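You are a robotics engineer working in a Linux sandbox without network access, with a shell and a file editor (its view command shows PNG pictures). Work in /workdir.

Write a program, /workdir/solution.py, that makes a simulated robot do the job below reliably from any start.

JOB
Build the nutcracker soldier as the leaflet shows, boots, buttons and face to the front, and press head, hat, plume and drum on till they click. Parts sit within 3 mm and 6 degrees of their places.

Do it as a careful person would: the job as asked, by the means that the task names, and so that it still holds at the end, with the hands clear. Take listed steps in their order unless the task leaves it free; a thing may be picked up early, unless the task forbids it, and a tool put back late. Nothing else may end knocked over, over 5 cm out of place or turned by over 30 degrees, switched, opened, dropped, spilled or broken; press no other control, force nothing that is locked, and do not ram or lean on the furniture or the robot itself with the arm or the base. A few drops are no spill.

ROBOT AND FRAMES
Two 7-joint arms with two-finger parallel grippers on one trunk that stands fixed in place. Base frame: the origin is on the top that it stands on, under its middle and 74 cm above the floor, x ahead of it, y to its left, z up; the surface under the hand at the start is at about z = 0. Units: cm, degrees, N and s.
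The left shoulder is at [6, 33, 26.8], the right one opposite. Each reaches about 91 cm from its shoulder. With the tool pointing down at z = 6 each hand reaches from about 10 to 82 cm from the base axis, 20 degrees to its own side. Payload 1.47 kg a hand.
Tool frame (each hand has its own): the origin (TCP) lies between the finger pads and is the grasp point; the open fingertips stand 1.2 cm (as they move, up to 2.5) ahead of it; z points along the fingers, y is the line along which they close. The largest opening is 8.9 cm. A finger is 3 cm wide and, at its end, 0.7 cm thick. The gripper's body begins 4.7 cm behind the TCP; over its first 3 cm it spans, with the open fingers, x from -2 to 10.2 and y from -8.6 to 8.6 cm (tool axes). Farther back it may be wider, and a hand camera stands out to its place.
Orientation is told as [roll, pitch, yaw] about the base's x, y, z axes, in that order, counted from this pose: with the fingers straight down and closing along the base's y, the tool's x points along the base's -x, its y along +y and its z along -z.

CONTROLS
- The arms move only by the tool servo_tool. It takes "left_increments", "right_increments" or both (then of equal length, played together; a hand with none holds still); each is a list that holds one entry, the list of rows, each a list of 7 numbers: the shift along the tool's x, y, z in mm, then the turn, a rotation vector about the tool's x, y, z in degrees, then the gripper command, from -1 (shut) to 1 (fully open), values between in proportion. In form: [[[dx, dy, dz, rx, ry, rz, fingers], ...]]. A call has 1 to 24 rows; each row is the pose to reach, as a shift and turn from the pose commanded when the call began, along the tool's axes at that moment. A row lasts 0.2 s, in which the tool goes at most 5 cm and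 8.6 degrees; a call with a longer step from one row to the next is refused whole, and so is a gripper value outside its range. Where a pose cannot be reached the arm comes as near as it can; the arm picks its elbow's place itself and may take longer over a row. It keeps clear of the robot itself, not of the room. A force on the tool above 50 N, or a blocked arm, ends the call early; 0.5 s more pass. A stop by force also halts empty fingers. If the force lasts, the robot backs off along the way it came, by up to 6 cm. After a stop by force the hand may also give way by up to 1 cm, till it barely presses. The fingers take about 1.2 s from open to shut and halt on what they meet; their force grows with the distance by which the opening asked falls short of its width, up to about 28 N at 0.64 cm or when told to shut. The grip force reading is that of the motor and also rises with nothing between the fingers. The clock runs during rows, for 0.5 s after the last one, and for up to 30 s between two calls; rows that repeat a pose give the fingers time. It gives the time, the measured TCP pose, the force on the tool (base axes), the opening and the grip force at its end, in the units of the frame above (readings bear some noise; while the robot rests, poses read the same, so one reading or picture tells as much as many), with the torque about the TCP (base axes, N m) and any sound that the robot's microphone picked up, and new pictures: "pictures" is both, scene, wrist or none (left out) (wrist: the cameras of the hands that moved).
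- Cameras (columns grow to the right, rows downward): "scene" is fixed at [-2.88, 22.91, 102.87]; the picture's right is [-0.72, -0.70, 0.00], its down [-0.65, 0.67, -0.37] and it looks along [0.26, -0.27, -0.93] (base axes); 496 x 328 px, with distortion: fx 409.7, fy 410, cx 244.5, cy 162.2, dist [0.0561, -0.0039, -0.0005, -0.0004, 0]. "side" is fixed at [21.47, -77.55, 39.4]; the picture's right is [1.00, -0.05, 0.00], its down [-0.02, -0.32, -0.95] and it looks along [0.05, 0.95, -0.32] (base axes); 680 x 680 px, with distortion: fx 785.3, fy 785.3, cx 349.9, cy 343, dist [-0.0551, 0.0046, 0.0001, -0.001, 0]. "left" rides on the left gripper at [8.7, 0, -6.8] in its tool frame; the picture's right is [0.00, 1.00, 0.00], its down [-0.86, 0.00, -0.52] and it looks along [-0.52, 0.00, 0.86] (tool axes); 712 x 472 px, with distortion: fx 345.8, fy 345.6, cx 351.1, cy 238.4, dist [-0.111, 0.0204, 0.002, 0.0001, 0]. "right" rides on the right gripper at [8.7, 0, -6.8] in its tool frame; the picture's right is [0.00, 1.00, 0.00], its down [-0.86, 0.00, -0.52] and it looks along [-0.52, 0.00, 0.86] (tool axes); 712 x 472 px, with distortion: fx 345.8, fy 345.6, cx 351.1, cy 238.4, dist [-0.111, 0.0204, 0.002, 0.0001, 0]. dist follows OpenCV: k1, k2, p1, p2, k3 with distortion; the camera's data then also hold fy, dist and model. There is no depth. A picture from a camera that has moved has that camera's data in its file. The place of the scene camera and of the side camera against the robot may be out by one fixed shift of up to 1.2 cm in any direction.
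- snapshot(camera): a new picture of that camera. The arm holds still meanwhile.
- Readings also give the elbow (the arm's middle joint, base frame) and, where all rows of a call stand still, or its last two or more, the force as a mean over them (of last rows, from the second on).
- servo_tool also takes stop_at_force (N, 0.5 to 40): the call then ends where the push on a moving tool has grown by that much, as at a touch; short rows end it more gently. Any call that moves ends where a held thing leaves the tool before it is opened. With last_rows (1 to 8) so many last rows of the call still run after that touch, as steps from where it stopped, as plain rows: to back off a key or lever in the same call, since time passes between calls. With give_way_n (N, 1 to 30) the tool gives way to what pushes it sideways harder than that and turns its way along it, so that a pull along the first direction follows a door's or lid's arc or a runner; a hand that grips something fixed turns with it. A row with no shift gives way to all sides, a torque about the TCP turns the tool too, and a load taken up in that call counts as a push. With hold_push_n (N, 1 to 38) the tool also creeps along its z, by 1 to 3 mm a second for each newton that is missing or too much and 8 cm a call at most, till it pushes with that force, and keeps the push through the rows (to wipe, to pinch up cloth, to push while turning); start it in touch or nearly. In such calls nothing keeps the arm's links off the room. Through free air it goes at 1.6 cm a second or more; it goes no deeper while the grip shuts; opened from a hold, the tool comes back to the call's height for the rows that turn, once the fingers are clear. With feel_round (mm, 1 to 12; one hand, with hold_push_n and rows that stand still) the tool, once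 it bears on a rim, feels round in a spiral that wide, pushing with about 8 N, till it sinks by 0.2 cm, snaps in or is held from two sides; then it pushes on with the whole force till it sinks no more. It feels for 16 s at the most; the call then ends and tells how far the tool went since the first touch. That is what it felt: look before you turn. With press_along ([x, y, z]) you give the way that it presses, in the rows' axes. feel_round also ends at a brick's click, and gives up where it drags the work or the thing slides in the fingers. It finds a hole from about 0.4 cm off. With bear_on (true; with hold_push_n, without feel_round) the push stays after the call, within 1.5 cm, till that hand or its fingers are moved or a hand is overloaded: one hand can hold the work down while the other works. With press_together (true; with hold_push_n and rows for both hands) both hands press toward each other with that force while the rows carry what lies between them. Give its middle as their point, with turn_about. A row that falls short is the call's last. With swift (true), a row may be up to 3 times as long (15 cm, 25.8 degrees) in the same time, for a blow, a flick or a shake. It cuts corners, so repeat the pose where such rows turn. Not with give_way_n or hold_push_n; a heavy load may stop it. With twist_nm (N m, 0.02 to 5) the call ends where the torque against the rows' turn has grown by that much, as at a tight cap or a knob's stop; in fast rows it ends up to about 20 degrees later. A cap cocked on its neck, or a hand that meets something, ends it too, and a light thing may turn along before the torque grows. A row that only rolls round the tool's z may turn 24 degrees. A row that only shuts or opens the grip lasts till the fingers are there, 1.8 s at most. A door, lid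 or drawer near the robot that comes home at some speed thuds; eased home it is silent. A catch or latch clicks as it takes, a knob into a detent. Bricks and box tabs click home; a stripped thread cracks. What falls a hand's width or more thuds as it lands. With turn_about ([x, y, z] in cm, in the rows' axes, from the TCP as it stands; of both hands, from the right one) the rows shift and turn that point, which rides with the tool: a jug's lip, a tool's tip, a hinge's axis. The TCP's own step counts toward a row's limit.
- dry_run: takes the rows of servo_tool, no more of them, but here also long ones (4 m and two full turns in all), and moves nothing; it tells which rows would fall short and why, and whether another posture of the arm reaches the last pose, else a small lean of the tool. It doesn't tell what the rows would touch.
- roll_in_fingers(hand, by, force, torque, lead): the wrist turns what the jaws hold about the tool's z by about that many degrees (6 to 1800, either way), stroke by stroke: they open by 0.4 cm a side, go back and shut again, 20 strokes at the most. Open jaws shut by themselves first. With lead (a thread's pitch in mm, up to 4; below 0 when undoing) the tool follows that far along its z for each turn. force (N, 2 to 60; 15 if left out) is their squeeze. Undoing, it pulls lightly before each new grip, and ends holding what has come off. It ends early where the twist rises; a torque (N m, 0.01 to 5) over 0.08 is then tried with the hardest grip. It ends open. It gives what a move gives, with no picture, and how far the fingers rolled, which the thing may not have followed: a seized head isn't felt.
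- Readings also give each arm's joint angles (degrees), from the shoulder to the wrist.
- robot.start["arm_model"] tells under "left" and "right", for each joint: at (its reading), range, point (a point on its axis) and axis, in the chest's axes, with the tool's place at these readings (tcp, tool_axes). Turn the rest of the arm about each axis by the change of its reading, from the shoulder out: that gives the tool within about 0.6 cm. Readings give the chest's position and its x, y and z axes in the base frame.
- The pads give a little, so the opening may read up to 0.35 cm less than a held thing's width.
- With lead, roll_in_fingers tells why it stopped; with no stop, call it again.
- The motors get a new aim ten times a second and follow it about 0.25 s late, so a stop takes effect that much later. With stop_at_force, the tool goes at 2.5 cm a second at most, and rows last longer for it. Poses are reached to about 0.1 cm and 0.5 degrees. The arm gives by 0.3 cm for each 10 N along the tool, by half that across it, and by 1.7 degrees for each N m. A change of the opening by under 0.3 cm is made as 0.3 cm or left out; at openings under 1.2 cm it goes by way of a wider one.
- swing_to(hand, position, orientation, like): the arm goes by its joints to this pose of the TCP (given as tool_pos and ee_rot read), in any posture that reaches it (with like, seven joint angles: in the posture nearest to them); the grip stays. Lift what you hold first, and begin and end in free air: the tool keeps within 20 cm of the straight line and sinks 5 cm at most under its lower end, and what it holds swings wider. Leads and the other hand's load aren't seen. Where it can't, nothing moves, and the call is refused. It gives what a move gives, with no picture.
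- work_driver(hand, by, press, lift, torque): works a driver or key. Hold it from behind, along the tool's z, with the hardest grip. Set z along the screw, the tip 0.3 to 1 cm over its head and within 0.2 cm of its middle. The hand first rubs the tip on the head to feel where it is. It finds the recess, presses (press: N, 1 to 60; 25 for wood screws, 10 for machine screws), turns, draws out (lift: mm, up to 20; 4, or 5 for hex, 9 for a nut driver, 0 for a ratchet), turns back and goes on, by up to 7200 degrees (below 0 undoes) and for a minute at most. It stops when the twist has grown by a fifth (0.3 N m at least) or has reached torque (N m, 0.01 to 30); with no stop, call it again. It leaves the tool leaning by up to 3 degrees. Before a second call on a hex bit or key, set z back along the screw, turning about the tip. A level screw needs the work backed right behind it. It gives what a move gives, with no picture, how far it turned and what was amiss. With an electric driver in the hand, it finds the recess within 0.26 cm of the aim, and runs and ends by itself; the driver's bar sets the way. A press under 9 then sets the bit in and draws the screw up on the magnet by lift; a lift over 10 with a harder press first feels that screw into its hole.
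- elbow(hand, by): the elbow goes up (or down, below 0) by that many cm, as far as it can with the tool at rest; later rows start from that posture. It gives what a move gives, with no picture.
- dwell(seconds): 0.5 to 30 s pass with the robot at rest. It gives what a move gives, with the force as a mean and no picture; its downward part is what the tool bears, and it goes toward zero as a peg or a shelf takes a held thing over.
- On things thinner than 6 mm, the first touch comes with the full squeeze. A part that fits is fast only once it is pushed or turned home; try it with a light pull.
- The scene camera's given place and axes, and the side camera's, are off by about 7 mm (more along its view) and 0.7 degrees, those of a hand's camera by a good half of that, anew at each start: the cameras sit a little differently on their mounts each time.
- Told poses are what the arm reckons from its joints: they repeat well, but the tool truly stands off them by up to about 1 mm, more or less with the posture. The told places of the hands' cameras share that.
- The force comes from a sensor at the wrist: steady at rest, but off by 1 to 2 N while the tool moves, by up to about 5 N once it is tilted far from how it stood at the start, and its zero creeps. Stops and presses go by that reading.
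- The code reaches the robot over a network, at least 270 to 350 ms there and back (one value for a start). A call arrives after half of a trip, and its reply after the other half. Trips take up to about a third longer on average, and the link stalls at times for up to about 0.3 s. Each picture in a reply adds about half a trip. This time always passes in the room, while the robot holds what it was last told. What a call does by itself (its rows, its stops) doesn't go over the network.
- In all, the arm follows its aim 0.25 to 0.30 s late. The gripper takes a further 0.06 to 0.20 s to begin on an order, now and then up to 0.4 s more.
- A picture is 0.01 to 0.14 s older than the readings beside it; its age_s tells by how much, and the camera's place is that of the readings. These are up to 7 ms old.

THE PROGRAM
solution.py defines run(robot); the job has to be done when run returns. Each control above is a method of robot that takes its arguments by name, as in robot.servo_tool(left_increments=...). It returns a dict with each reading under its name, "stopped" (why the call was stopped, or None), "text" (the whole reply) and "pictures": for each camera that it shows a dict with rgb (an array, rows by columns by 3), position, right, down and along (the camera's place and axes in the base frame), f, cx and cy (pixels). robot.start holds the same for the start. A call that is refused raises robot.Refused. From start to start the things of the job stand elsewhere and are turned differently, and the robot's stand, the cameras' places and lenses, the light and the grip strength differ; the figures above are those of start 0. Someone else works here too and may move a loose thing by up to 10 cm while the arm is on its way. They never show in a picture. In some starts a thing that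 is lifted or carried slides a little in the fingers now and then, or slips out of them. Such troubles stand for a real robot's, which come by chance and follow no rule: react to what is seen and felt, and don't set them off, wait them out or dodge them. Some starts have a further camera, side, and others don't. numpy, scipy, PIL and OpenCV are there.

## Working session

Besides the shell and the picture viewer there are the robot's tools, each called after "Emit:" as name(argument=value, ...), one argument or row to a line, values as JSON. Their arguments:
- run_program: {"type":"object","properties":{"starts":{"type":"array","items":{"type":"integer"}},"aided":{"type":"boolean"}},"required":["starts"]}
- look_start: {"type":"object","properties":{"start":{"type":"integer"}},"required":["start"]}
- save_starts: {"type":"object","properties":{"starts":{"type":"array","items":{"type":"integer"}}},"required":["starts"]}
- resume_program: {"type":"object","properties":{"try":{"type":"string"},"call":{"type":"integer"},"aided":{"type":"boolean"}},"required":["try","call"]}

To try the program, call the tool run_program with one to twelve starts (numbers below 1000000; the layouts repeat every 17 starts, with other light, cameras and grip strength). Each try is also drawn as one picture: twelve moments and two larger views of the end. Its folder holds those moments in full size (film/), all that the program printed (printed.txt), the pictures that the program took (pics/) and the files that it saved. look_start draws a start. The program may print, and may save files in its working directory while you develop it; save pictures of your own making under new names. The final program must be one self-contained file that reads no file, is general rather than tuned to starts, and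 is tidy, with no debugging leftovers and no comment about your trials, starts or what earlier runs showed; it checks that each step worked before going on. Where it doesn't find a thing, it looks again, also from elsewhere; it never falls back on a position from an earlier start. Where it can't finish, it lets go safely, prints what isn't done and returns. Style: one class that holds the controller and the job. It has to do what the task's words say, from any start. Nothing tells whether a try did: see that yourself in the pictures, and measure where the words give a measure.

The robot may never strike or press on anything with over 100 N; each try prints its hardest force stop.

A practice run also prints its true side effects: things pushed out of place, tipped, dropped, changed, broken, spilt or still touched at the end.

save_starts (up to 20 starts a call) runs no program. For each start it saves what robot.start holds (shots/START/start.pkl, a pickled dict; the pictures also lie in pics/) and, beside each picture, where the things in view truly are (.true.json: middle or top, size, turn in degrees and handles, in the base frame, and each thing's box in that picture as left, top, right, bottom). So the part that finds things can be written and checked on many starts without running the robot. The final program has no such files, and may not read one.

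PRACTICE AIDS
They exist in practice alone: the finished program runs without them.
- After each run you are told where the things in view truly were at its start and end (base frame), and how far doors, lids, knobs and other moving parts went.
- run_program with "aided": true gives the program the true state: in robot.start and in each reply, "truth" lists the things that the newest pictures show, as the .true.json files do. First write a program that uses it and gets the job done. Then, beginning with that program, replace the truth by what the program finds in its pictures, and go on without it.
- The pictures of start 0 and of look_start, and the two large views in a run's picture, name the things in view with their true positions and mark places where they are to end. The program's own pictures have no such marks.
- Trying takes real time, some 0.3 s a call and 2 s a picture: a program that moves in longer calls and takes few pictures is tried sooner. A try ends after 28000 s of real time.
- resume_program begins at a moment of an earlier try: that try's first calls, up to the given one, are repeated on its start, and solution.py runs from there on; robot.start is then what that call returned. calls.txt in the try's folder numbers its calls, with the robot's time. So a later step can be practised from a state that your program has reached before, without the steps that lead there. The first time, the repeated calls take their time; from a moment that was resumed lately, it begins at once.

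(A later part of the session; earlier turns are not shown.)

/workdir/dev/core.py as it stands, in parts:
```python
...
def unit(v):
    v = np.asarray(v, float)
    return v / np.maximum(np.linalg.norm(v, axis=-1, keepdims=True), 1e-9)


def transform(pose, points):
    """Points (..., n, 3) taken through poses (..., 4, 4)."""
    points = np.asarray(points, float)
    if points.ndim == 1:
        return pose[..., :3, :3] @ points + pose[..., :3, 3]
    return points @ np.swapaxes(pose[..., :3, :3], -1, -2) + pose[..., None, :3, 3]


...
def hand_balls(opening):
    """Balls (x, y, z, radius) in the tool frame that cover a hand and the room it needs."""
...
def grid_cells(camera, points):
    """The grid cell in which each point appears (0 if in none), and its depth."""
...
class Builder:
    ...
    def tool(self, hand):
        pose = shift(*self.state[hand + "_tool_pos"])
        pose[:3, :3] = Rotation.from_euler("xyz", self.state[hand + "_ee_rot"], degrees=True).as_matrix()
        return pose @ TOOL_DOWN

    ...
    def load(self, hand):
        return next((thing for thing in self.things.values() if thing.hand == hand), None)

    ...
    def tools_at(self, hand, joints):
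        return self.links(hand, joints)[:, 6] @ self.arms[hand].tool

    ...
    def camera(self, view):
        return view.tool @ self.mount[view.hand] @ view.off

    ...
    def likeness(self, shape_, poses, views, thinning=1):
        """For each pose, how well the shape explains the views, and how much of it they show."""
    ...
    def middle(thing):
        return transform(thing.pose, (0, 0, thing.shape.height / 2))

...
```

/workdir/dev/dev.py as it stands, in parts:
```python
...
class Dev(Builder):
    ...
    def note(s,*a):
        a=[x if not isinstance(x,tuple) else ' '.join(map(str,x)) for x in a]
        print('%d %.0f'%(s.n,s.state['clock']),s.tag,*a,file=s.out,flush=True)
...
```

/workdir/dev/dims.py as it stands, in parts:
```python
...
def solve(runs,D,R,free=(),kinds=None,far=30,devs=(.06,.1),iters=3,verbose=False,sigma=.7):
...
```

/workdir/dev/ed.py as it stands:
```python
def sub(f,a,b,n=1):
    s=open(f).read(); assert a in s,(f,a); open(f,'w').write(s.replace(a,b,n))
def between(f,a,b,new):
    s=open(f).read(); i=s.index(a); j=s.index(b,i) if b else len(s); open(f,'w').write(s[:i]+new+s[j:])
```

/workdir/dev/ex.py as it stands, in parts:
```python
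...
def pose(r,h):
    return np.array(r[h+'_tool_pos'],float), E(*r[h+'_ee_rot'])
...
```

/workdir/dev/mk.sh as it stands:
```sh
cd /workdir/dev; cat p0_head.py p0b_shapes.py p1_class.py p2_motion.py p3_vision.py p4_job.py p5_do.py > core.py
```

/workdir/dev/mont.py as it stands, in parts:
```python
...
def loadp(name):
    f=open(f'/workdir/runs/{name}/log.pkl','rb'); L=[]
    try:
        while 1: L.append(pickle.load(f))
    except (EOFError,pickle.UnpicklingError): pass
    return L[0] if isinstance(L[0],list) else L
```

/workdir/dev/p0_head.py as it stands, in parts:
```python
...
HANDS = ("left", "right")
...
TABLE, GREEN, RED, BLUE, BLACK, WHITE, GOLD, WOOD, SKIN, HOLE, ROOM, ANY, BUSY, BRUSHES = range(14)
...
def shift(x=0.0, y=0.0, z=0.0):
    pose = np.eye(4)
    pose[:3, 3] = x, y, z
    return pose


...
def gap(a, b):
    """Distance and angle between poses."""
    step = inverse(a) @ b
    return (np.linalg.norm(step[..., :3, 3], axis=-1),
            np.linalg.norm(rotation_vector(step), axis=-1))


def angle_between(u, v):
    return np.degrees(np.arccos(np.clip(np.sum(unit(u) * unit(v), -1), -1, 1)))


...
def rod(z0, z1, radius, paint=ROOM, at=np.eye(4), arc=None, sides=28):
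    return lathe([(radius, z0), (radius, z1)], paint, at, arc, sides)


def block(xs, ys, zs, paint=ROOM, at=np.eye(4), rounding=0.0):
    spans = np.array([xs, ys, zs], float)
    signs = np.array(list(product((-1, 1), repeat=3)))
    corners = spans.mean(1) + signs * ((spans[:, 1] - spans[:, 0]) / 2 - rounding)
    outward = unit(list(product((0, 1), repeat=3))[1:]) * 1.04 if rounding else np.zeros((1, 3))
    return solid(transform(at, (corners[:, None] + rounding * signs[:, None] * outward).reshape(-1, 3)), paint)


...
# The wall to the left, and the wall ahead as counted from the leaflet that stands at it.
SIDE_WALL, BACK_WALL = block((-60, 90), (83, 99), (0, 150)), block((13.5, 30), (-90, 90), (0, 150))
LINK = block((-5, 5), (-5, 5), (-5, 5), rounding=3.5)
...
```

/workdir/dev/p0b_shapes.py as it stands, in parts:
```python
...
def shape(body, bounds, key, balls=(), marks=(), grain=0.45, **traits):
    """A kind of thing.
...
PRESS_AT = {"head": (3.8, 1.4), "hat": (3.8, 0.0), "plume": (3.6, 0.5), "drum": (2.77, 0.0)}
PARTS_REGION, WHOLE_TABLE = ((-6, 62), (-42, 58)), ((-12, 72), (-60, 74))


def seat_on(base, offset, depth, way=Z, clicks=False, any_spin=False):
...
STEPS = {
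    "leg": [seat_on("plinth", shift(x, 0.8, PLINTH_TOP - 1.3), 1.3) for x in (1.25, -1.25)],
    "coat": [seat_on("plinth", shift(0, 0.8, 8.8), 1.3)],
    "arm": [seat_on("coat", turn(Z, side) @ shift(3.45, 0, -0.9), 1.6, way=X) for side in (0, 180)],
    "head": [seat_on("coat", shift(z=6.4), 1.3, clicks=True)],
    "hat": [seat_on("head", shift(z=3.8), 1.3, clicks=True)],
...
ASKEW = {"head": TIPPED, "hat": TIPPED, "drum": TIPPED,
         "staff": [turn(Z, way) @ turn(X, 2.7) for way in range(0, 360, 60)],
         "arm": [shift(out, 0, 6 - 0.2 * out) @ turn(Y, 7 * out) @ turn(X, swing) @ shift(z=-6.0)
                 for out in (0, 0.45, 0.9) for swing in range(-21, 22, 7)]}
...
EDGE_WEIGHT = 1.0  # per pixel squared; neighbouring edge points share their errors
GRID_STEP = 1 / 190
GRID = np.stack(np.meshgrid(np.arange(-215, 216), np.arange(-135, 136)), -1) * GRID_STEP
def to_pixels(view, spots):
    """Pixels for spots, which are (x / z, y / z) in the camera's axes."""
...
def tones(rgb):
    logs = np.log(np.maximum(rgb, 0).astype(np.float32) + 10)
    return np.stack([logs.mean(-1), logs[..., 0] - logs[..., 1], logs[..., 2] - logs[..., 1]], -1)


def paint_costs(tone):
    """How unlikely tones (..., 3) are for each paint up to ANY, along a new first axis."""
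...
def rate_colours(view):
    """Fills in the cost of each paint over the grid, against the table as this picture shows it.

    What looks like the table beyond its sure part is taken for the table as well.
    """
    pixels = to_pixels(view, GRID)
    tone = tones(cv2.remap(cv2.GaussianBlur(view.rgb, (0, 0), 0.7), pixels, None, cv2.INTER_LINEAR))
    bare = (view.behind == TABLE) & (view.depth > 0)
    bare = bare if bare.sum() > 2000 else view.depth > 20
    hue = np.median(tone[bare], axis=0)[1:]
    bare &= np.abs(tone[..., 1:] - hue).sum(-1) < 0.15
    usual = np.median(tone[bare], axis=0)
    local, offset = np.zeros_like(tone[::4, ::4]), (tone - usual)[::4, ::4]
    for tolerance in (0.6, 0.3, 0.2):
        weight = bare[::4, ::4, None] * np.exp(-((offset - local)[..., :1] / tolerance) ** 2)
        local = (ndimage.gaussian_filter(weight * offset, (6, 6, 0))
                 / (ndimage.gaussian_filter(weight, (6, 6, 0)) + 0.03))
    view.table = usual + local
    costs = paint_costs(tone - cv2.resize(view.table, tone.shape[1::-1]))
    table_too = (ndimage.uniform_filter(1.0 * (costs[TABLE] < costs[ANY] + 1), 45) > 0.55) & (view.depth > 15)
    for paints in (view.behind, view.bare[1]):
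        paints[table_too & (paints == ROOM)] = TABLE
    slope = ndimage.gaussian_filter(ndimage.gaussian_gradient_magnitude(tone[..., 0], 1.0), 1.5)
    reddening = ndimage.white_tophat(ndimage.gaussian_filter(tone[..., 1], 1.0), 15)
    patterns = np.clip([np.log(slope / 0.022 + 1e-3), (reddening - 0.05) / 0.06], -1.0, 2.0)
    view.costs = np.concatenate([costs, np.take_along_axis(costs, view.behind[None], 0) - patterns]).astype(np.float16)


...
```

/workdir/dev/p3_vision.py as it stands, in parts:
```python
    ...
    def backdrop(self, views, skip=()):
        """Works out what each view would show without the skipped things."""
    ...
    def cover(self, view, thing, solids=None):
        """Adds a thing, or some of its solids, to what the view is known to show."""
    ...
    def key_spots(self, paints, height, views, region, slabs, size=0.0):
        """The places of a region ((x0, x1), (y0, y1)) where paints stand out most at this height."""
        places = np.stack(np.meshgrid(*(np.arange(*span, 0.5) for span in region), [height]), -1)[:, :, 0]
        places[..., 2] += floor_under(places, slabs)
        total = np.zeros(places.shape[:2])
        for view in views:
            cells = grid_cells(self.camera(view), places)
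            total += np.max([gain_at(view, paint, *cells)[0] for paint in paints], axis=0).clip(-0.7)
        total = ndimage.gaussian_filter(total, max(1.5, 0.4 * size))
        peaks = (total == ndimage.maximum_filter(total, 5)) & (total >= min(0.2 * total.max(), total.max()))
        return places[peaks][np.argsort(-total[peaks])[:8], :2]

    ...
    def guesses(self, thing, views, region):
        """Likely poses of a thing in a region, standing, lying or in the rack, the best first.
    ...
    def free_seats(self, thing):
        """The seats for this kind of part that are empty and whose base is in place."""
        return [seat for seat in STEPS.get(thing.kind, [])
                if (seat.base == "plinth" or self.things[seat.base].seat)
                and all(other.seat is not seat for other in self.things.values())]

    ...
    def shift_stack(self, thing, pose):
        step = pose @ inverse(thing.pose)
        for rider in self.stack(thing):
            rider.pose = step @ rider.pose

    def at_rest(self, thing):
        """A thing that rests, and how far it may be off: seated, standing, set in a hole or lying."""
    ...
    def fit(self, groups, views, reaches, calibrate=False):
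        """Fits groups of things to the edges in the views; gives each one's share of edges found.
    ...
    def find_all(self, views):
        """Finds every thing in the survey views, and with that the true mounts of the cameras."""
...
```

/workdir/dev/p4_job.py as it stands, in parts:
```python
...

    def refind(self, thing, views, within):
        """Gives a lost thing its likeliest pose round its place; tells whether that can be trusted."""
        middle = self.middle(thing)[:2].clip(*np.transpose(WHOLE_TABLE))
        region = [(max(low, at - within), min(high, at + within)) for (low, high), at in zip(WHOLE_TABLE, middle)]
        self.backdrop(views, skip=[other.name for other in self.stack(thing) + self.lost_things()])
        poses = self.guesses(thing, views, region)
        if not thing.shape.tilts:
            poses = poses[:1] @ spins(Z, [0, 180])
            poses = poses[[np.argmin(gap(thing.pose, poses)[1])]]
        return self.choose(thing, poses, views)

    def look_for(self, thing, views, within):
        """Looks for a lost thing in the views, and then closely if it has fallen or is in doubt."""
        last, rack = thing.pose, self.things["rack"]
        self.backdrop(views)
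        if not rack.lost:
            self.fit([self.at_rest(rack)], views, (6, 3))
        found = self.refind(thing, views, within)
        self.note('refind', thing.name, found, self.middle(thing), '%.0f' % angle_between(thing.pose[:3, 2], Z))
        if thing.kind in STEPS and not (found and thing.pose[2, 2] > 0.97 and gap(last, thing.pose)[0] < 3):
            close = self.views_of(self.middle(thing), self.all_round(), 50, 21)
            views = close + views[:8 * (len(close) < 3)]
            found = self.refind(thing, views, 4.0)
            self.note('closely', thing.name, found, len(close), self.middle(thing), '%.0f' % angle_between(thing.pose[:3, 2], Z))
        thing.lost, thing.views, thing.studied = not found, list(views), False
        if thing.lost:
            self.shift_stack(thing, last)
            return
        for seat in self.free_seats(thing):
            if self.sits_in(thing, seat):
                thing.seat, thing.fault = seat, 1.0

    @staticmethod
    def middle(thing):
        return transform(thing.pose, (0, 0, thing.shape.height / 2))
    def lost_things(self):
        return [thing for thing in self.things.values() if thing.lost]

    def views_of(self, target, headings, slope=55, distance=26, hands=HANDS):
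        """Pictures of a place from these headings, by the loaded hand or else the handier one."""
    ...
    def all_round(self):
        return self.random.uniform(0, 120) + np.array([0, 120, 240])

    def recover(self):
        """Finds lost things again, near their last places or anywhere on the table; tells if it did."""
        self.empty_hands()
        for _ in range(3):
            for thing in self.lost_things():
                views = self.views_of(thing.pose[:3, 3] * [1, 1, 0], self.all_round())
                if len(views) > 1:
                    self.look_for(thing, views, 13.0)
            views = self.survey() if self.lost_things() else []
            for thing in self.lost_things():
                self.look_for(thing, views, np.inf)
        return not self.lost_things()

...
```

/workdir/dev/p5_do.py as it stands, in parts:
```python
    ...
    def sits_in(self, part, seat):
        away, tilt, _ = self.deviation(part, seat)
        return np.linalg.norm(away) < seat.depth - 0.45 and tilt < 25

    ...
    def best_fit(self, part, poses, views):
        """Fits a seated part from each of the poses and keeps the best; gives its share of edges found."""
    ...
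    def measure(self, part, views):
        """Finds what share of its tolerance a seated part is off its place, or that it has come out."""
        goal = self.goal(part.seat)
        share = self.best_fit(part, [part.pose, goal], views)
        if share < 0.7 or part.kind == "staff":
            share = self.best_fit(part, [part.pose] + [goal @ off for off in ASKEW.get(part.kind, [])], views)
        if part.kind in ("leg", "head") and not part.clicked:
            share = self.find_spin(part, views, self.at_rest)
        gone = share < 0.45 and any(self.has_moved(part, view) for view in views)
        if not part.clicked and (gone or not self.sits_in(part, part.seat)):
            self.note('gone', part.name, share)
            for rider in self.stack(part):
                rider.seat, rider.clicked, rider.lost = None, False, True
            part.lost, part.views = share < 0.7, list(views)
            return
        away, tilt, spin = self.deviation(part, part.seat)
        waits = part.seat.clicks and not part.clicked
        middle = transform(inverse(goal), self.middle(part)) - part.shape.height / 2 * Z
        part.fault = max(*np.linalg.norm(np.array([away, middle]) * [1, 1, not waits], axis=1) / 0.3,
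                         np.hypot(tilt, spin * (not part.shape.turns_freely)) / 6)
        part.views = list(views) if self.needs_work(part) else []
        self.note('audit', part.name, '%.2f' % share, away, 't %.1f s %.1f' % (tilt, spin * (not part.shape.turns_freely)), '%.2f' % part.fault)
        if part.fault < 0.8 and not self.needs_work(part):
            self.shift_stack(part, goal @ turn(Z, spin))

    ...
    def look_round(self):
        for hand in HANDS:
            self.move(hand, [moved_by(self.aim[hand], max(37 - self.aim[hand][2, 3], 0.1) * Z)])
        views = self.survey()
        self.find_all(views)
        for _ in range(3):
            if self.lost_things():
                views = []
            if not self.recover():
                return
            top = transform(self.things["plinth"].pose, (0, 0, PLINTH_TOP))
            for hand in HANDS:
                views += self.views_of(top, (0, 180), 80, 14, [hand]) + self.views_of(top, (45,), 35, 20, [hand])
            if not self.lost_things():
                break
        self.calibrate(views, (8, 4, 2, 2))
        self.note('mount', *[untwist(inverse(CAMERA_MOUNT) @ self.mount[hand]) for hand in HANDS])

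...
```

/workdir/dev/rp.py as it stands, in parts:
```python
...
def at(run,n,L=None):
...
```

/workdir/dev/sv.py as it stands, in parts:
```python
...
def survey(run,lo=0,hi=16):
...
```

View /workdir/view/a.png

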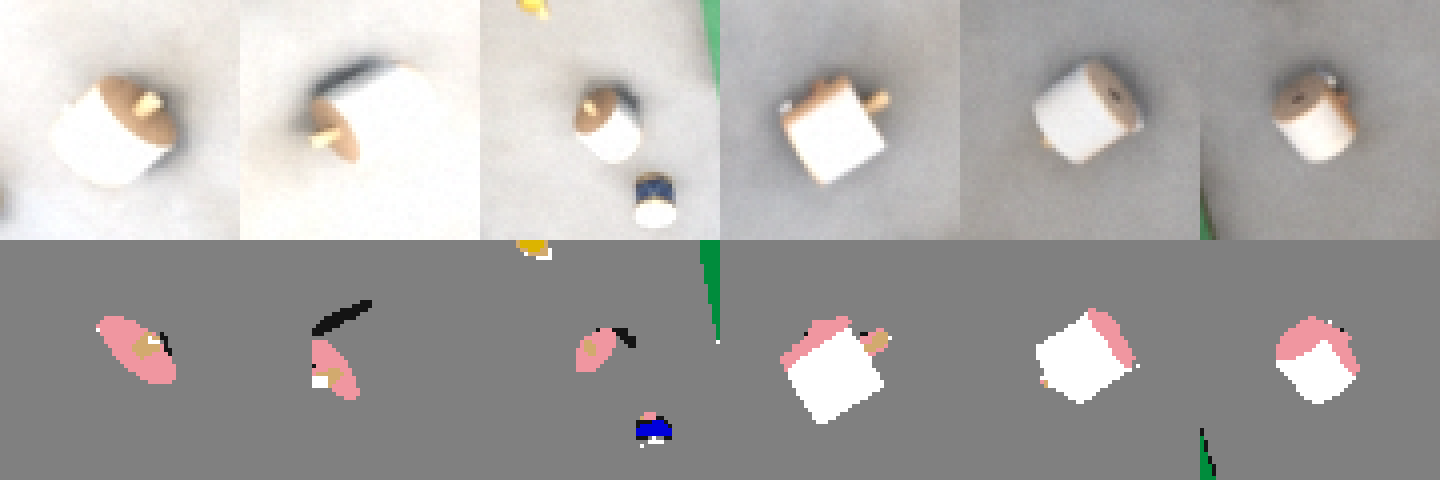

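```bash
cd /workdir/dev; export OMP_NUM_THREADS=1 OPENBLAS_NUM_THREADS=1; cat > q57.py <<'E'
from rp import *
run='033_start125'; L=loadp(run)
def ray(n,px):
    b,v,r=at(run,n,L); s=cv2.undistortPoints(np.array([[px]],float)*712/534,np.array([[v.focal[0],0,v.middle[0]],[0,v.focal[1],v.middle[1]],[0,0,1]]),np.array(v.distortion,float))[0,0]
    c=b.camera(v); return c[:3,3],unit(c[:3,:3]@[*s,1])
def tri(obs):
    A=np.zeros((3,3)); y=np.zeros(3)
    for n,px in obs:
        o,d=ray(n,px); M=np.eye(3)-np.outer(d,d); A+=M; y+=M@o
    return np.linalg.solve(A,y)
print('frame corner',tri([(28,(329,170)),(36,(281,176)),(44,(374,174)),(32,(324,100)),(40,(301,143))]))
print('inner corner',tri([(28,(233,236)),(36,(153,236)),(44,(299,245)),(32,(271,221)),(40,(235,247))]))
for n,px in ((28,(103,87)),(44,(161,103)),(32,(211,197)),(40,(168,216))):
    o,d=ray(n,px); print('table corner',o-d*o[2]/d[2])
b,v,r=at(run,87,L); print(b.things['leaflet'].pose[:3,3])
R={r['n']:r for t,r in L[1:]}
for n in (88,127):
    b,v,r=at(run,n,L); balls=hand_balls(8.9); p=transform(b.tool('right'),balls[:,:3]); print((p[:,0]+balls[:,3]).max(), R[n]['text'][:400])
    goal=R[n]['args'][1]['like']; js=np.linspace(R[n-1]['right_joint angles'],goal,12); T=b.tools_at('right',js); print((transform(T,balls[:,:3])[...,0]+balls[:,3]).max(1),T[:,2,3])
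E
python q57.py; python - <<'E'
import pickle,glob,json
for f in sorted(glob.glob('/workdir/runs/03[0-3]_*/log.pkl'))[:60]:
    h=open(f,'rb'); T={}
    for i in range(15):
        try: t,r=pickle.load(h)
        except Exception: break
        for x in r.get('truth',[]): T[x['name']]=x.get('centre')
    s=int(f.split('start')[1].split('/')[0])
    print(s%17,T.get('nutcracker leaflet'),T.get('wood stain tin'),T.get('tall glass'))
E
```

```text
frame corner [ 63.17 -35.07   1.01]
inner corner [ 63.68 -45.35  11.28]
table corner [ 61.43 -59.7    0.  ]
table corner [ 61.05 -59.69   0.  ]
table corner [ 61.69 -59.65  -0.  ]
table corner [ 61.35 -59.23   0.  ]
[50.05 -0.88 -0.1 ]
63.18503001866885 clock: 318.4
left_tool_pos: [22.96, 61.97, 61.79]
left_ee_rot: [4.1, -2.7, -59.5]
left_wrist_force: [0.3, -0.1, -0.1]
left_moment: [0.02, 0.04, -0.03]
left_opening: 8.87
left_gripper_force: 0.1
left_joint angles: [77.7, -6.6, -131.0, 37.7, -1.2, 135.3, 66.0]
left_elbow: [8.41, 40.51, 55.5]
right_tool_pos: [57.39, -43.38, 39.98]
right_ee_rot: [15.1, -14.1, -68.4]
right_wrist_force: [1.0, 1.0, -1.8]
[44.59 47.41 51.71 55.07 57.37 58.56 60.52 61.96 63.27 63.44 62.45 61.39] [76.03 72.17 68.2  64.14 60.01 55.85 51.67 47.5  43.38 39.32 35.35 31.49]
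63.3157443281678 clock: 461.1
left_tool_pos: [22.95, 61.98, 61.79]
left_ee_rot: [4.2, -2.8, -59.6]
left_wrist_force: [0.2, 0.2, 0.0]
left_moment: [-0.01, 0.02, -0.03]
left_opening: 8.87
left_gripper_force: 0.1
left_joint angles: [77.5, -6.6, -130.9, 37.6, -1.1, 135.3, 66.0]
left_elbow: [8.39, 40.51, 55.51]
right_tool_pos: [57.5, -45.26, 43.07]
right_ee_rot: [21.1, -12.6, -84.0]
right_wrist_force: [-1.7, 1.0, -0.1]
[50.13 51.48 54.49 57.16 58.97 59.82 60.89 62.2  63.36 63.55 62.54 61.4 ] [75.15 71.67 68.   64.15 60.16 56.07 51.92 47.74 43.57 39.45 35.41 31.49]
16 [52.2, 5.2, 13.3] [31.5, -44.0, 5.9] None
7 [58.8, -4.6, 13.3] [36.5, -49.0, 5.9] None
8 [60.7, -1.0, 13.3] [36.5, -49.0, 5.9] None
9 [60.1, 8.9, 13.3] [36.5, -39.0, 5.9] None
4 [52.3, -3.5, 13.3] [31.5, -49.0, 5.9] [33.3, 50.1, 7.5]
5 [58.3, 2.9, 13.3] [36.5, -49.0, 5.9] None
6 [50.2, -0.8, 13.3] [26.5, -49.0, 5.9] [28.3, 50.1, 7.5]
8 [60.7, -1.0, 13.3] [36.5, -49.0, 5.9] None
9 [60.1, 8.9, 13.3] [36.5, -39.0, 5.9] None
10 [50.0, 10.2, 13.3] [26.5, -39.0, 5.9] [28.3, 60.1, 7.5]
3 [64.1, 15.8, 13.3] [41.5, -34.0, 5.9] [43.3, 65.1, 7.5]
16 [52.2, 5.2, 13.3] [31.5, -44.0, 5.9] None
9 [60.1, 8.9, 13.3] [36.5, -39.0, 5.9] None
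1 [57.6, 7.2, 13.3] [36.5, -44.0, 5.9] [38.3, 55.1, 7.5]
3 [64.1, 15.8, 13.3] [41.5, -34.0, 5.9] None
4 [52.3, -3.5, 13.3] [31.5, -49.0, 5.9] [33.3, 50.1, 7.5]
5 [58.3, 2.9, 13.3] [36.5, -49.0, 5.9] None
6 [50.2, -0.8, 13.3] [26.5, -49.0, 5.9] [28.3, 50.1, 7.5]
8 [60.7, -1.0, 13.3] [36.5, -49.0, 5.9] None
10 [50.0, 10.2, 13.3] [26.5, -39.0, 5.9] [28.3, 60.1, 7.5]
10 [50.0, 10.2, 13.3] [26.5, -39.0, 5.9] [28.3, 60.1, 7.5]
11 [58.4, -1.9, 13.3] [36.5, -39.0, 5.9] None
12 None [41.5, -44.0, 5.9] None
11 [58.4, -1.9, 13.3] [36.5, -39.0, 5.9] [38.3, 60.1, 7.5]
12 [63.1, 8.0, 13.3] [41.5, -44.0, 5.9] None
13 [51.6, 6.3, 13.3] [31.5, -34.0, 5.9] [33.3, 65.1, 7.5]
14 [65.4, 10.7, 13.3] [41.5, -34.0, 5.9] None
15 [65.2, 18.8, 13.3] [41.5, -34.0, 5.9] None
16 [52.2, 5.2, 13.3] [31.5, -44.0, 5.9] None
0 [50.3, 3.5, 13.3] [26.5, -49.0, 5.9] [28.3, 50.1, 7.5]
13 [51.6, 6.3, 13.3] [31.5, -34.0, 5.9] [33.3, 65.1, 7.5]
15 [65.2, 18.8, 13.3] [41.5, -34.0, 5.9] None
1 [57.6, 7.2, 13.3] [36.5, -44.0, 5.9] [38.3, 55.1, 7.5]
2 [59.4, -0.8, 13.3] [36.5, -39.0, 5.9] None
3 [64.1, 15.8, 13.3] [41.5, -34.0, 5.9] [43.3, 65.1, 7.5]
4 [52.3, -3.5, 13.3] [31.5, -49.0, 5.9] [33.3, 50.1, 7.5]
5 [58.3, 2.9, 13.3] [36.5, -49.0, 5.9] None
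6 [50.2, -0.8, 13.3] [26.5, -49.0, 5.9] [28.3, 50.1, 7.5]
7 [58.8, -4.6, 13.3] [36.5, -49.0, 5.9] None
8 [60.7, -1.0, 13.3] [36.5, -49.0, 5.9] None
```

```bash
cd /workdir/dev; grep -n "^def rod" -A8 p0_head.py; cat > q58.py <<'E'
import pickle,glob,numpy as np,os
rows=[]
for f in sorted(glob.glob('/workdir/runs/0*/log.pkl')):
    h=open(f,'rb'); B={'left':[],'right':[]}; tr=False
    try: t,r=pickle.load(h)
    except Exception: continue
    if not isinstance(r,dict) or r.get('clock',1)>0: continue
    for i in range(15):
        try: t,r=pickle.load(h)
        except Exception: break
        tr|='truth' in r
        for k,p in r.get('pictures',{}).items():
            if k in B and len(B[k])<4: B[k].append(np.median(p['rgb'][:220].reshape(-1,3),0))
    if len(B['left'])==4==len(B['right']): rows.append((f.split('/')[-2],tr,np.array(B['left']),np.array(B['right'])))
seen={}
for n,tr,l,r in rows: seen[int(n.split('start')[1])]=(n,tr,l,r)
print(len(rows),len(seen),sum(v[1] for v in seen.values()))
print(' '.join('%s:%d/%d'%(s,v[2].mean(),v[3].mean()) for s,v in sorted(seen.items())))
pickle.dump([v[0] for s,v in sorted(seen.items())],open('surveys.pkl','wb'))
E
python q58.py; df -h /workdir | tail -1
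```

```text
148:def rod(z0, z1, radius, paint=ROOM, at=np.eye(4), arc=None, sides=28):
149-    return lathe([(radius, z0), (radius, z1)], paint, at, arc, sides)
150-
151-
152-def block(xs, ys, zs, paint=ROOM, at=np.eye(4), rounding=0.0):
153-    spans = np.array([xs, ys, zs], float)
154-    signs = np.array(list(product((-1, 1), repeat=3)))
155-    corners = spans.mean(1) + signs * ((spans[:, 1] - spans[:, 0]) / 2 - rounding)
156-    outward = unit(list(product((0, 1), repeat=3))[1:]) * 1.04 if rounding else np.zeros((1, 3))
115 58 57
0:125/146 1:89/102 2:135/131 3:157/161 4:125/126 5:119/138 6:113/130 7:121/141 8:135/151 9:135/146 10:127/115 11:130/145 12:100/120 13:141/109 14:144/133 15:144/158 16:113/129 101:128/133 103:125/123 105:126/122 106:109/130 107:128/128 108:94/113 109:110/103 110:140/144 111:102/97 112:117/124 113:154/123 114:134/148 115:110/119 116:173/150 117:121/123 118:101/130 119:115/132 120:187/159 121:122/116 122:124/117 123:85/111 124:111/113 125:106/126 126:109/106 127:119/111 1000:128/145 1001:124/127 1002:124/118 1003:108/106 1004:119/146 1005:131/119 1006:134/106 1007:99/128 1008:115/130 1009:110/127 1010:111/126 1011:107/134 1012:111/113 1013:107/110 1014:111/105 1015:143/131
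/dev/vda        252G   33G   49G  41% /
```

```bash
cd /workdir/dev; cat > e_.py <<'E'
from ed import *
sub('p0_head.py','block((13.5, 30), (-90, 90), (0, 150))','block((11, 30), (-90, 90), (0, 150))')
sub('p0b_shapes.py','''    What looks like the table beyond its sure part is taken for the table as well.
    """
    pixels = to_pixels(view, GRID)
    tone = tones(cv2.remap(cv2.GaussianBlur(view.rgb, (0, 0), 0.7), pixels, None, cv2.INTER_LINEAR))
''','''    What looks like the table beyond its sure part is taken for the table as well.
    """
    pixels = to_pixels(view, GRID)
    tone = tones(cv2.remap(cv2.GaussianBlur(view.rgb, (0, 0), 0.7), pixels, None, cv2.INTER_LINEAR))
''')
sub('p0b_shapes.py','''    costs = paint_costs(tone - cv2.resize(view.table, tone.shape[1::-1]))
''','''    costs = paint_costs(tone - cv2.resize(view.table, tone.shape[1::-1]))
    glare = tone[..., 0] > tones(np.full(3, GLARE))[0]
    costs[WHITE][glare] = costs[ANY][glare]
''')
sub('p0b_shapes.py','''GRID_STEP = 1 / 190''','''GLARE = 240  # where a picture is brighter than this, white cannot be told from the table
GRID_STEP = 1 / 190''')
sub('p0b_shapes.py','''PARTS_REGION, WHOLE_TABLE = ((-6, 62), (-42, 58)), ((-12, 72), (-60, 74))
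''','''PARTS_REGION, WHOLE_TABLE = ((-6, 62), (-42, 58)), ((-12, 72), (-60, 74))
BLOT = shape([rod(-2.5, 2.5, 5.0, ANY)], [], None)  # covers a place that only looked like a lost thing
''')
sub('p3_vision.py','''        """The places of a region ((x0, x1), (y0, y1)) where paints stand out most at this height."""
''','''        """The places of a region ((x0, x1), (y0, y1)) where paints stand out most at this height.

        The table ends not far behind the leaflet.
        """
''')
sub('p3_vision.py','''        total = ndimage.gaussian_filter(total, max(1.5, 0.4 * size))
''','''        if self.things["leaflet"].pose is not None:
            total[places[..., 0] > self.things["leaflet"].pose[0, 3] + 8] = total.min()
        total = ndimage.gaussian_filter(total, max(1.5, 0.4 * size))
''')
sub('p4_job.py','''    def refind(self, thing, views, within):
''','''    def refind(self, thing, views, within, decoys=()):
''')
sub('p4_job.py','''        poses = self.guesses(thing, views, region)
        if not thing.shape.tilts:''','''        for view, decoy in product(views, decoys):
            self.cover(view, Record(name=thing.name, shape=BLOT, pose=shift(*decoy)))
        poses = self.guesses(thing, views, region)
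        if not thing.shape.tilts:''')
between('p4_job.py','''    def look_for(self, thing, views, within):''','''    @staticmethod
    def middle''','''    def look_for(self, thing, views, within, decoys=()):
        """Looks for a lost thing in the views, but not at the decoys, and then closely if it has
        fallen or is in doubt; gives the place where it seemed to be."""
        last, rack = thing.pose, self.things["rack"]
        self.backdrop(views)
        if not rack.lost:
            self.fit([self.at_rest(rack)], views, (6, 3))
        found, place = self.refind(thing, views, within, decoys), self.middle(thing)
        self.note('refind', thing.name, found, self.middle(thing), '%.0f' % angle_between(thing.pose[:3, 2], Z))
        if thing.kind in STEPS and not (found and thing.pose[2, 2] > 0.97 and gap(last, thing.pose)[0] < 3):
            close = self.views_of(place, self.all_round(), 50, 21)
            views = close + views[:8 * (len(close) < 3)]
            found = self.refind(thing, views, 4.0)
            self.note('closely', thing.name, found, len(close), self.middle(thing), '%.0f' % angle_between(thing.pose[:3, 2], Z))
        thing.lost, thing.views, thing.studied = not found, list(views), False
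        if thing.lost:
            self.shift_stack(thing, last)
        for seat in self.free_seats(thing) if found else []:
            if self.sits_in(thing, seat):
                thing.seat, thing.fault = seat, 1.0
        return place

''')
sub('p4_job.py','''        for _ in range(3):
            for thing in self.lost_things():
                views = self.views_of(thing.pose''','''        for places in (2, 3, 5):
            for thing in self.lost_things():
                views = self.views_of(thing.pose''')
sub('p4_job.py','''                self.look_for(thing, views, np.inf)
''','''                decoys = []
                while thing.lost and len(decoys) < places:
                    decoys.append(self.look_for(thing, views, np.inf, decoys))
''')
sub('p5_do.py','''        if share < 0.7 or part.kind == "staff":
            share = self.best_fit(part, [part.pose] + [goal @ off for off in ASKEW.get(part.kind, [])], views)
''','''        if (share < 0.7 or part.kind == "staff") and not part.clicked:
            plain = part.pose
            askew = self.best_fit(part, [plain] + [goal @ off for off in ASKEW.get(part.kind, [])], views)
            if askew > 0.45:
                share = askew
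            else:
                self.shift_stack(part, plain)
''')
E
PYTHONPATH=. python e_.py; sh mk.sh; cat > q59.py <<'E'
"""finder on all logged surveys; argv: part of 2, gain"""
from sv import *
runs=pickle.load(open('surveys.pkl','rb'))[int(sys.argv[1])::2]; want=float(sys.argv[2]) if len(sys.argv)>2 else 0
NAME={'plinth':'plinth','staff':'staff','plume':'plume','coat':'coat','hat':'soldier hat','drum':'drum','head':'head','leg':'booted leg','arm':'soldier arm'}
bad=0
for run in runs:
    b,V,truth=survey(run)
    if not truth: continue
    for h in HANDS if want else []:
        g=want/np.mean([np.median(v.rgb[:220]) for v in V if v.hand==h])
        for v in V:
            if v.hand==h: v.rgb=np.clip(v.rgb*g,0,255).astype('u1')
    b.find_all(V); out=[]
    for t in b.things.values():
        if t.kind not in NAME: continue
        c=np.array([x['centre'] for x in truth if NAME[t.kind] in x['name']])
        d=np.linalg.norm((c-b.middle(t))[:,:2],axis=1).min() if len(c) else -1
        if t.lost or d>1.6: out.append('%s%s d%.1f'%(t.name,' LOST'*int(t.lost),d))
    bad+=bool(out)
    if out: print(run,out,flush=True)
print('bad',bad,'of',len(runs))
E
export OMP_NUM_THREADS=1 OPENBLAS_NUM_THREADS=1; (python q59.py 0 > o1 2>&1 & python q59.py 1 > o2 2>&1; wait); cat o1 o2
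```

```text
bad 0 of 29
bad 0 of 29
```

```bash
cd /workdir/dev; export OMP_NUM_THREADS=1 OPENBLAS_NUM_THREADS=1; (python q59.py 0 190 > o1 2>&1 & python q59.py 1 190 > o2 2>&1; wait); cat o1 o2
```

```text
029_start0 ['drum LOST d53.9', 'head LOST d43.1']
022_start2 ['drum LOST d48.0', 'head LOST d44.7']
029_start4 ['drum LOST d51.0', 'head LOST d44.5']
019_start6 ['head LOST d50.9']
021_start8 ['drum LOST d42.6', 'head LOST d45.5', 'one leg LOST d5.0']
019_start10 ['head LOST d47.2']
019_start12 ['drum LOST d0.1', 'head LOST d47.4']
021_start16 ['drum LOST d43.5', 'head LOST d37.7']
031_start106 ['drum LOST d51.0', 'head LOST d44.3']
031_start108 ['drum LOST d49.0', 'head LOST d50.6']
031_start110 ['head LOST d43.0']
031_start112 ['drum LOST d0.1']
032_start114 ['head LOST d53.4']
032_start118 ['drum LOST d44.6', 'head LOST d36.6']
033_start120 ['head LOST d0.2']
033_start122 ['drum LOST d0.0', 'head LOST d48.0']
033_start124 ['head LOST d38.1']
024_start1000 ['head LOST d78.2']
026_start1002 ['drum LOST d43.9', 'head LOST d39.8']
026_start1004 ['drum LOST d0.1', 'head LOST d0.2']
031_start1006 ['drum LOST d56.6', 'head LOST d44.5']
026_start1008 ['head LOST d22.2']
031_start1012 ['drum LOST d47.2']
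032_start1014 ['drum LOST d34.8']
bad 24 of 29
021_start7 ['drum LOST d45.5']
027_start9 ['drum LOST d0.2']
021_start13 ['drum LOST d0.1', 'head LOST d16.6']
021_start15 ['drum LOST d36.8', 'head LOST d41.8']
031_start101 ['drum LOST d43.7', 'head LOST d36.7', 'other leg d25.8']
031_start105 ['head LOST d40.6']
031_start107 ['drum LOST d41.4', 'head LOST d38.6']
030_start111 ['drum LOST d0.0']
032_start113 ['staff LOST d3.6', 'plume LOST d19.3', 'drum LOST d46.7', 'head LOST d50.6', 'other leg LOST d56.2']
033_start115 ['drum LOST d0.1', 'head LOST d60.4', 'other leg LOST d40.8']
032_start119 ['drum LOST d48.4', 'head LOST d47.4']
033_start121 ['head LOST d44.7']
033_start123 ['drum LOST d0.2', 'head LOST d53.2']
033_start125 ['drum LOST d48.6', 'head LOST d49.8', 'one leg LOST d3.5', 'other leg LOST d10.5']
024_start1003 ['drum LOST d52.0', 'head LOST d42.9']
026_start1005 ['drum LOST d40.4', 'head LOST d44.6', 'other leg LOST d31.1']
024_start1007 ['drum LOST d51.0', 'head LOST d45.3']
026_start1009 ['drum LOST d48.4', 'head LOST d49.5', 'other leg LOST d9.9']
030_start1011 ['drum LOST d42.8', 'head LOST d43.2']
032_start1013 ['head d49.0']
032_start1015 ['drum LOST d44.3', 'head LOST d47.3']
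bad 21 of 29
```

```bash
cd /workdir/dev; export OMP_NUM_THREADS=1 OPENBLAS_NUM_THREADS=1; cat > q60.py <<'E'
from sv import *
pal=np.array([(128,128,128),(0,140,60),(220,0,0),(0,0,220),(20,20,20),(255,255,255),(220,180,0),(210,170,110),(240,150,160),(0,0,0)],'u1'); rows=[]
def bright(V,want):
    for h in HANDS:
        g=want/np.mean([np.median(v.rgb[:220]) for v in V if v.hand==h])
        for v in V:
            if v.hand==h: v.rgb=np.clip(v.rgb*g,0,255).astype('u1')
if __name__=='__main__':
  for run in sys.argv[2:]:
    b,V,truth=survey(run); b.find_all(V); T={k:t.pose for k,t in b.things.items()}
    b,V,truth=survey(run); bright(V,float(sys.argv[1])); b.find_all(V)
    for name in ('drum','head'):
        t=b.things[name]; b.backdrop(V,['drum','head']); ims=[]
        for p in (t.pose,T[name]):
            t.pose=p; s=b.fit([b.at_rest(t)],V,(4,2))[0]; print(run,name,b.middle(t),'%.2f'%s,[round(b.likeness(t.shape,t.pose[None],[v])[0][0]) for v in V],[round(b.likeness(t.shape,t.pose[None],[v])[1][0]) for v in V])
        for v in V:
            c,d=grid_cells(b.camera(v),b.middle(t)[None]); r,cc=divmod(c[0],GRID.shape[1]); rgb=cv2.remap(v.rgb,to_pixels(v,GRID),None,cv2.INTER_LINEAR); lab=pal[v.costs[:10].argmin(0)]
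            f=lambda a:cv2.resize(np.pad(a,((20,20),(20,20),(0,0)))[r:r+40,cc:cc+40],(120,120),interpolation=cv2.INTER_NEAREST)
            ims.append(np.hstack([f(rgb),f(lab)]))
        rows.append(np.hstack(ims))
  cv2.imwrite('/workdir/view/a.png',np.vstack(rows)[...,::-1])
E
python q60.py 190 029_start0 031_start106 033_start121
```

```text
029_start0 drum [15.97 22.87  1.38] 0.16 [991, 593, 253, 494, 345, 0, -64, -113] [369, 284, 161, 203, 434, 0, 182, 65]
029_start0 drum [ 35.2  -27.74   1.39] 0.67 [84, 0, 0, 42, 184, 130, -60, 196] [326, 0, 0, 101, 255, 292, 345, 287]
029_start0 head [19.72 18.81  2.48] 0.15 [1300, 1296, 580, 652, -52, 0, 113, -189] [551, 584, 335, 323, 743, 0, 323, 106]
029_start0 head [ 18.58 -24.35   2.56] 0.66 [-687, 0, -634, -141, -1036, -1099, -738, -627] [819, 0, 494, 182, 588, 493, 360, 403]
031_start106 drum [21.88 18.9   1.38] 0.42 [428, 904, 455, 397, -811, 0, -50, -315] [309, 351, 203, 186, 424, 0, 295, 105]
031_start106 drum [ 26.09 -31.84   1.39] 0.58 [391, 0, 0, 41, 129, 67, -56, 370] [269, 0, 0, 109, 342, 264, 281, 300]
031_start106 head [20.27 21.96  2.18] 0.21 [680, 1097, 548, 666, -1118, 0, 349, -390] [583, 547, 353, 354, 682, 0, 434, 137]
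031_start106 head [ 13.65 -21.8    2.56] 0.69 [-1229, 0, -888, -397, -1085, -1030, -679, 399] [703, 0, 464, 195, 486, 563, 319, 418]
033_start121 drum [ 39.48 -19.85   1.39] 0.88 [103, 0, 404, 121, 91, 358, 422, 365] [245, 0, 236, 103, 224, 382, 370, 251]
033_start121 drum [ 39.48 -19.85   1.39] 0.88 [103, 0, 434, 123, 91, 362, 424, 362] [245, 0, 241, 103, 224, 382, 370, 251]
033_start121 head [22.74 25.82  2.27] 0.39 [778, 478, 450, -126, 125, 0, 465, -199] [519, 435, 362, 384, 689, 0, 328, 145]
033_start121 head [ 19.16 -18.86   2.15] 0.78 [294, 0, 433, 247, -113, 473, 250, 628] [818, 0, 475, 182, 573, 627, 358, 343]
```

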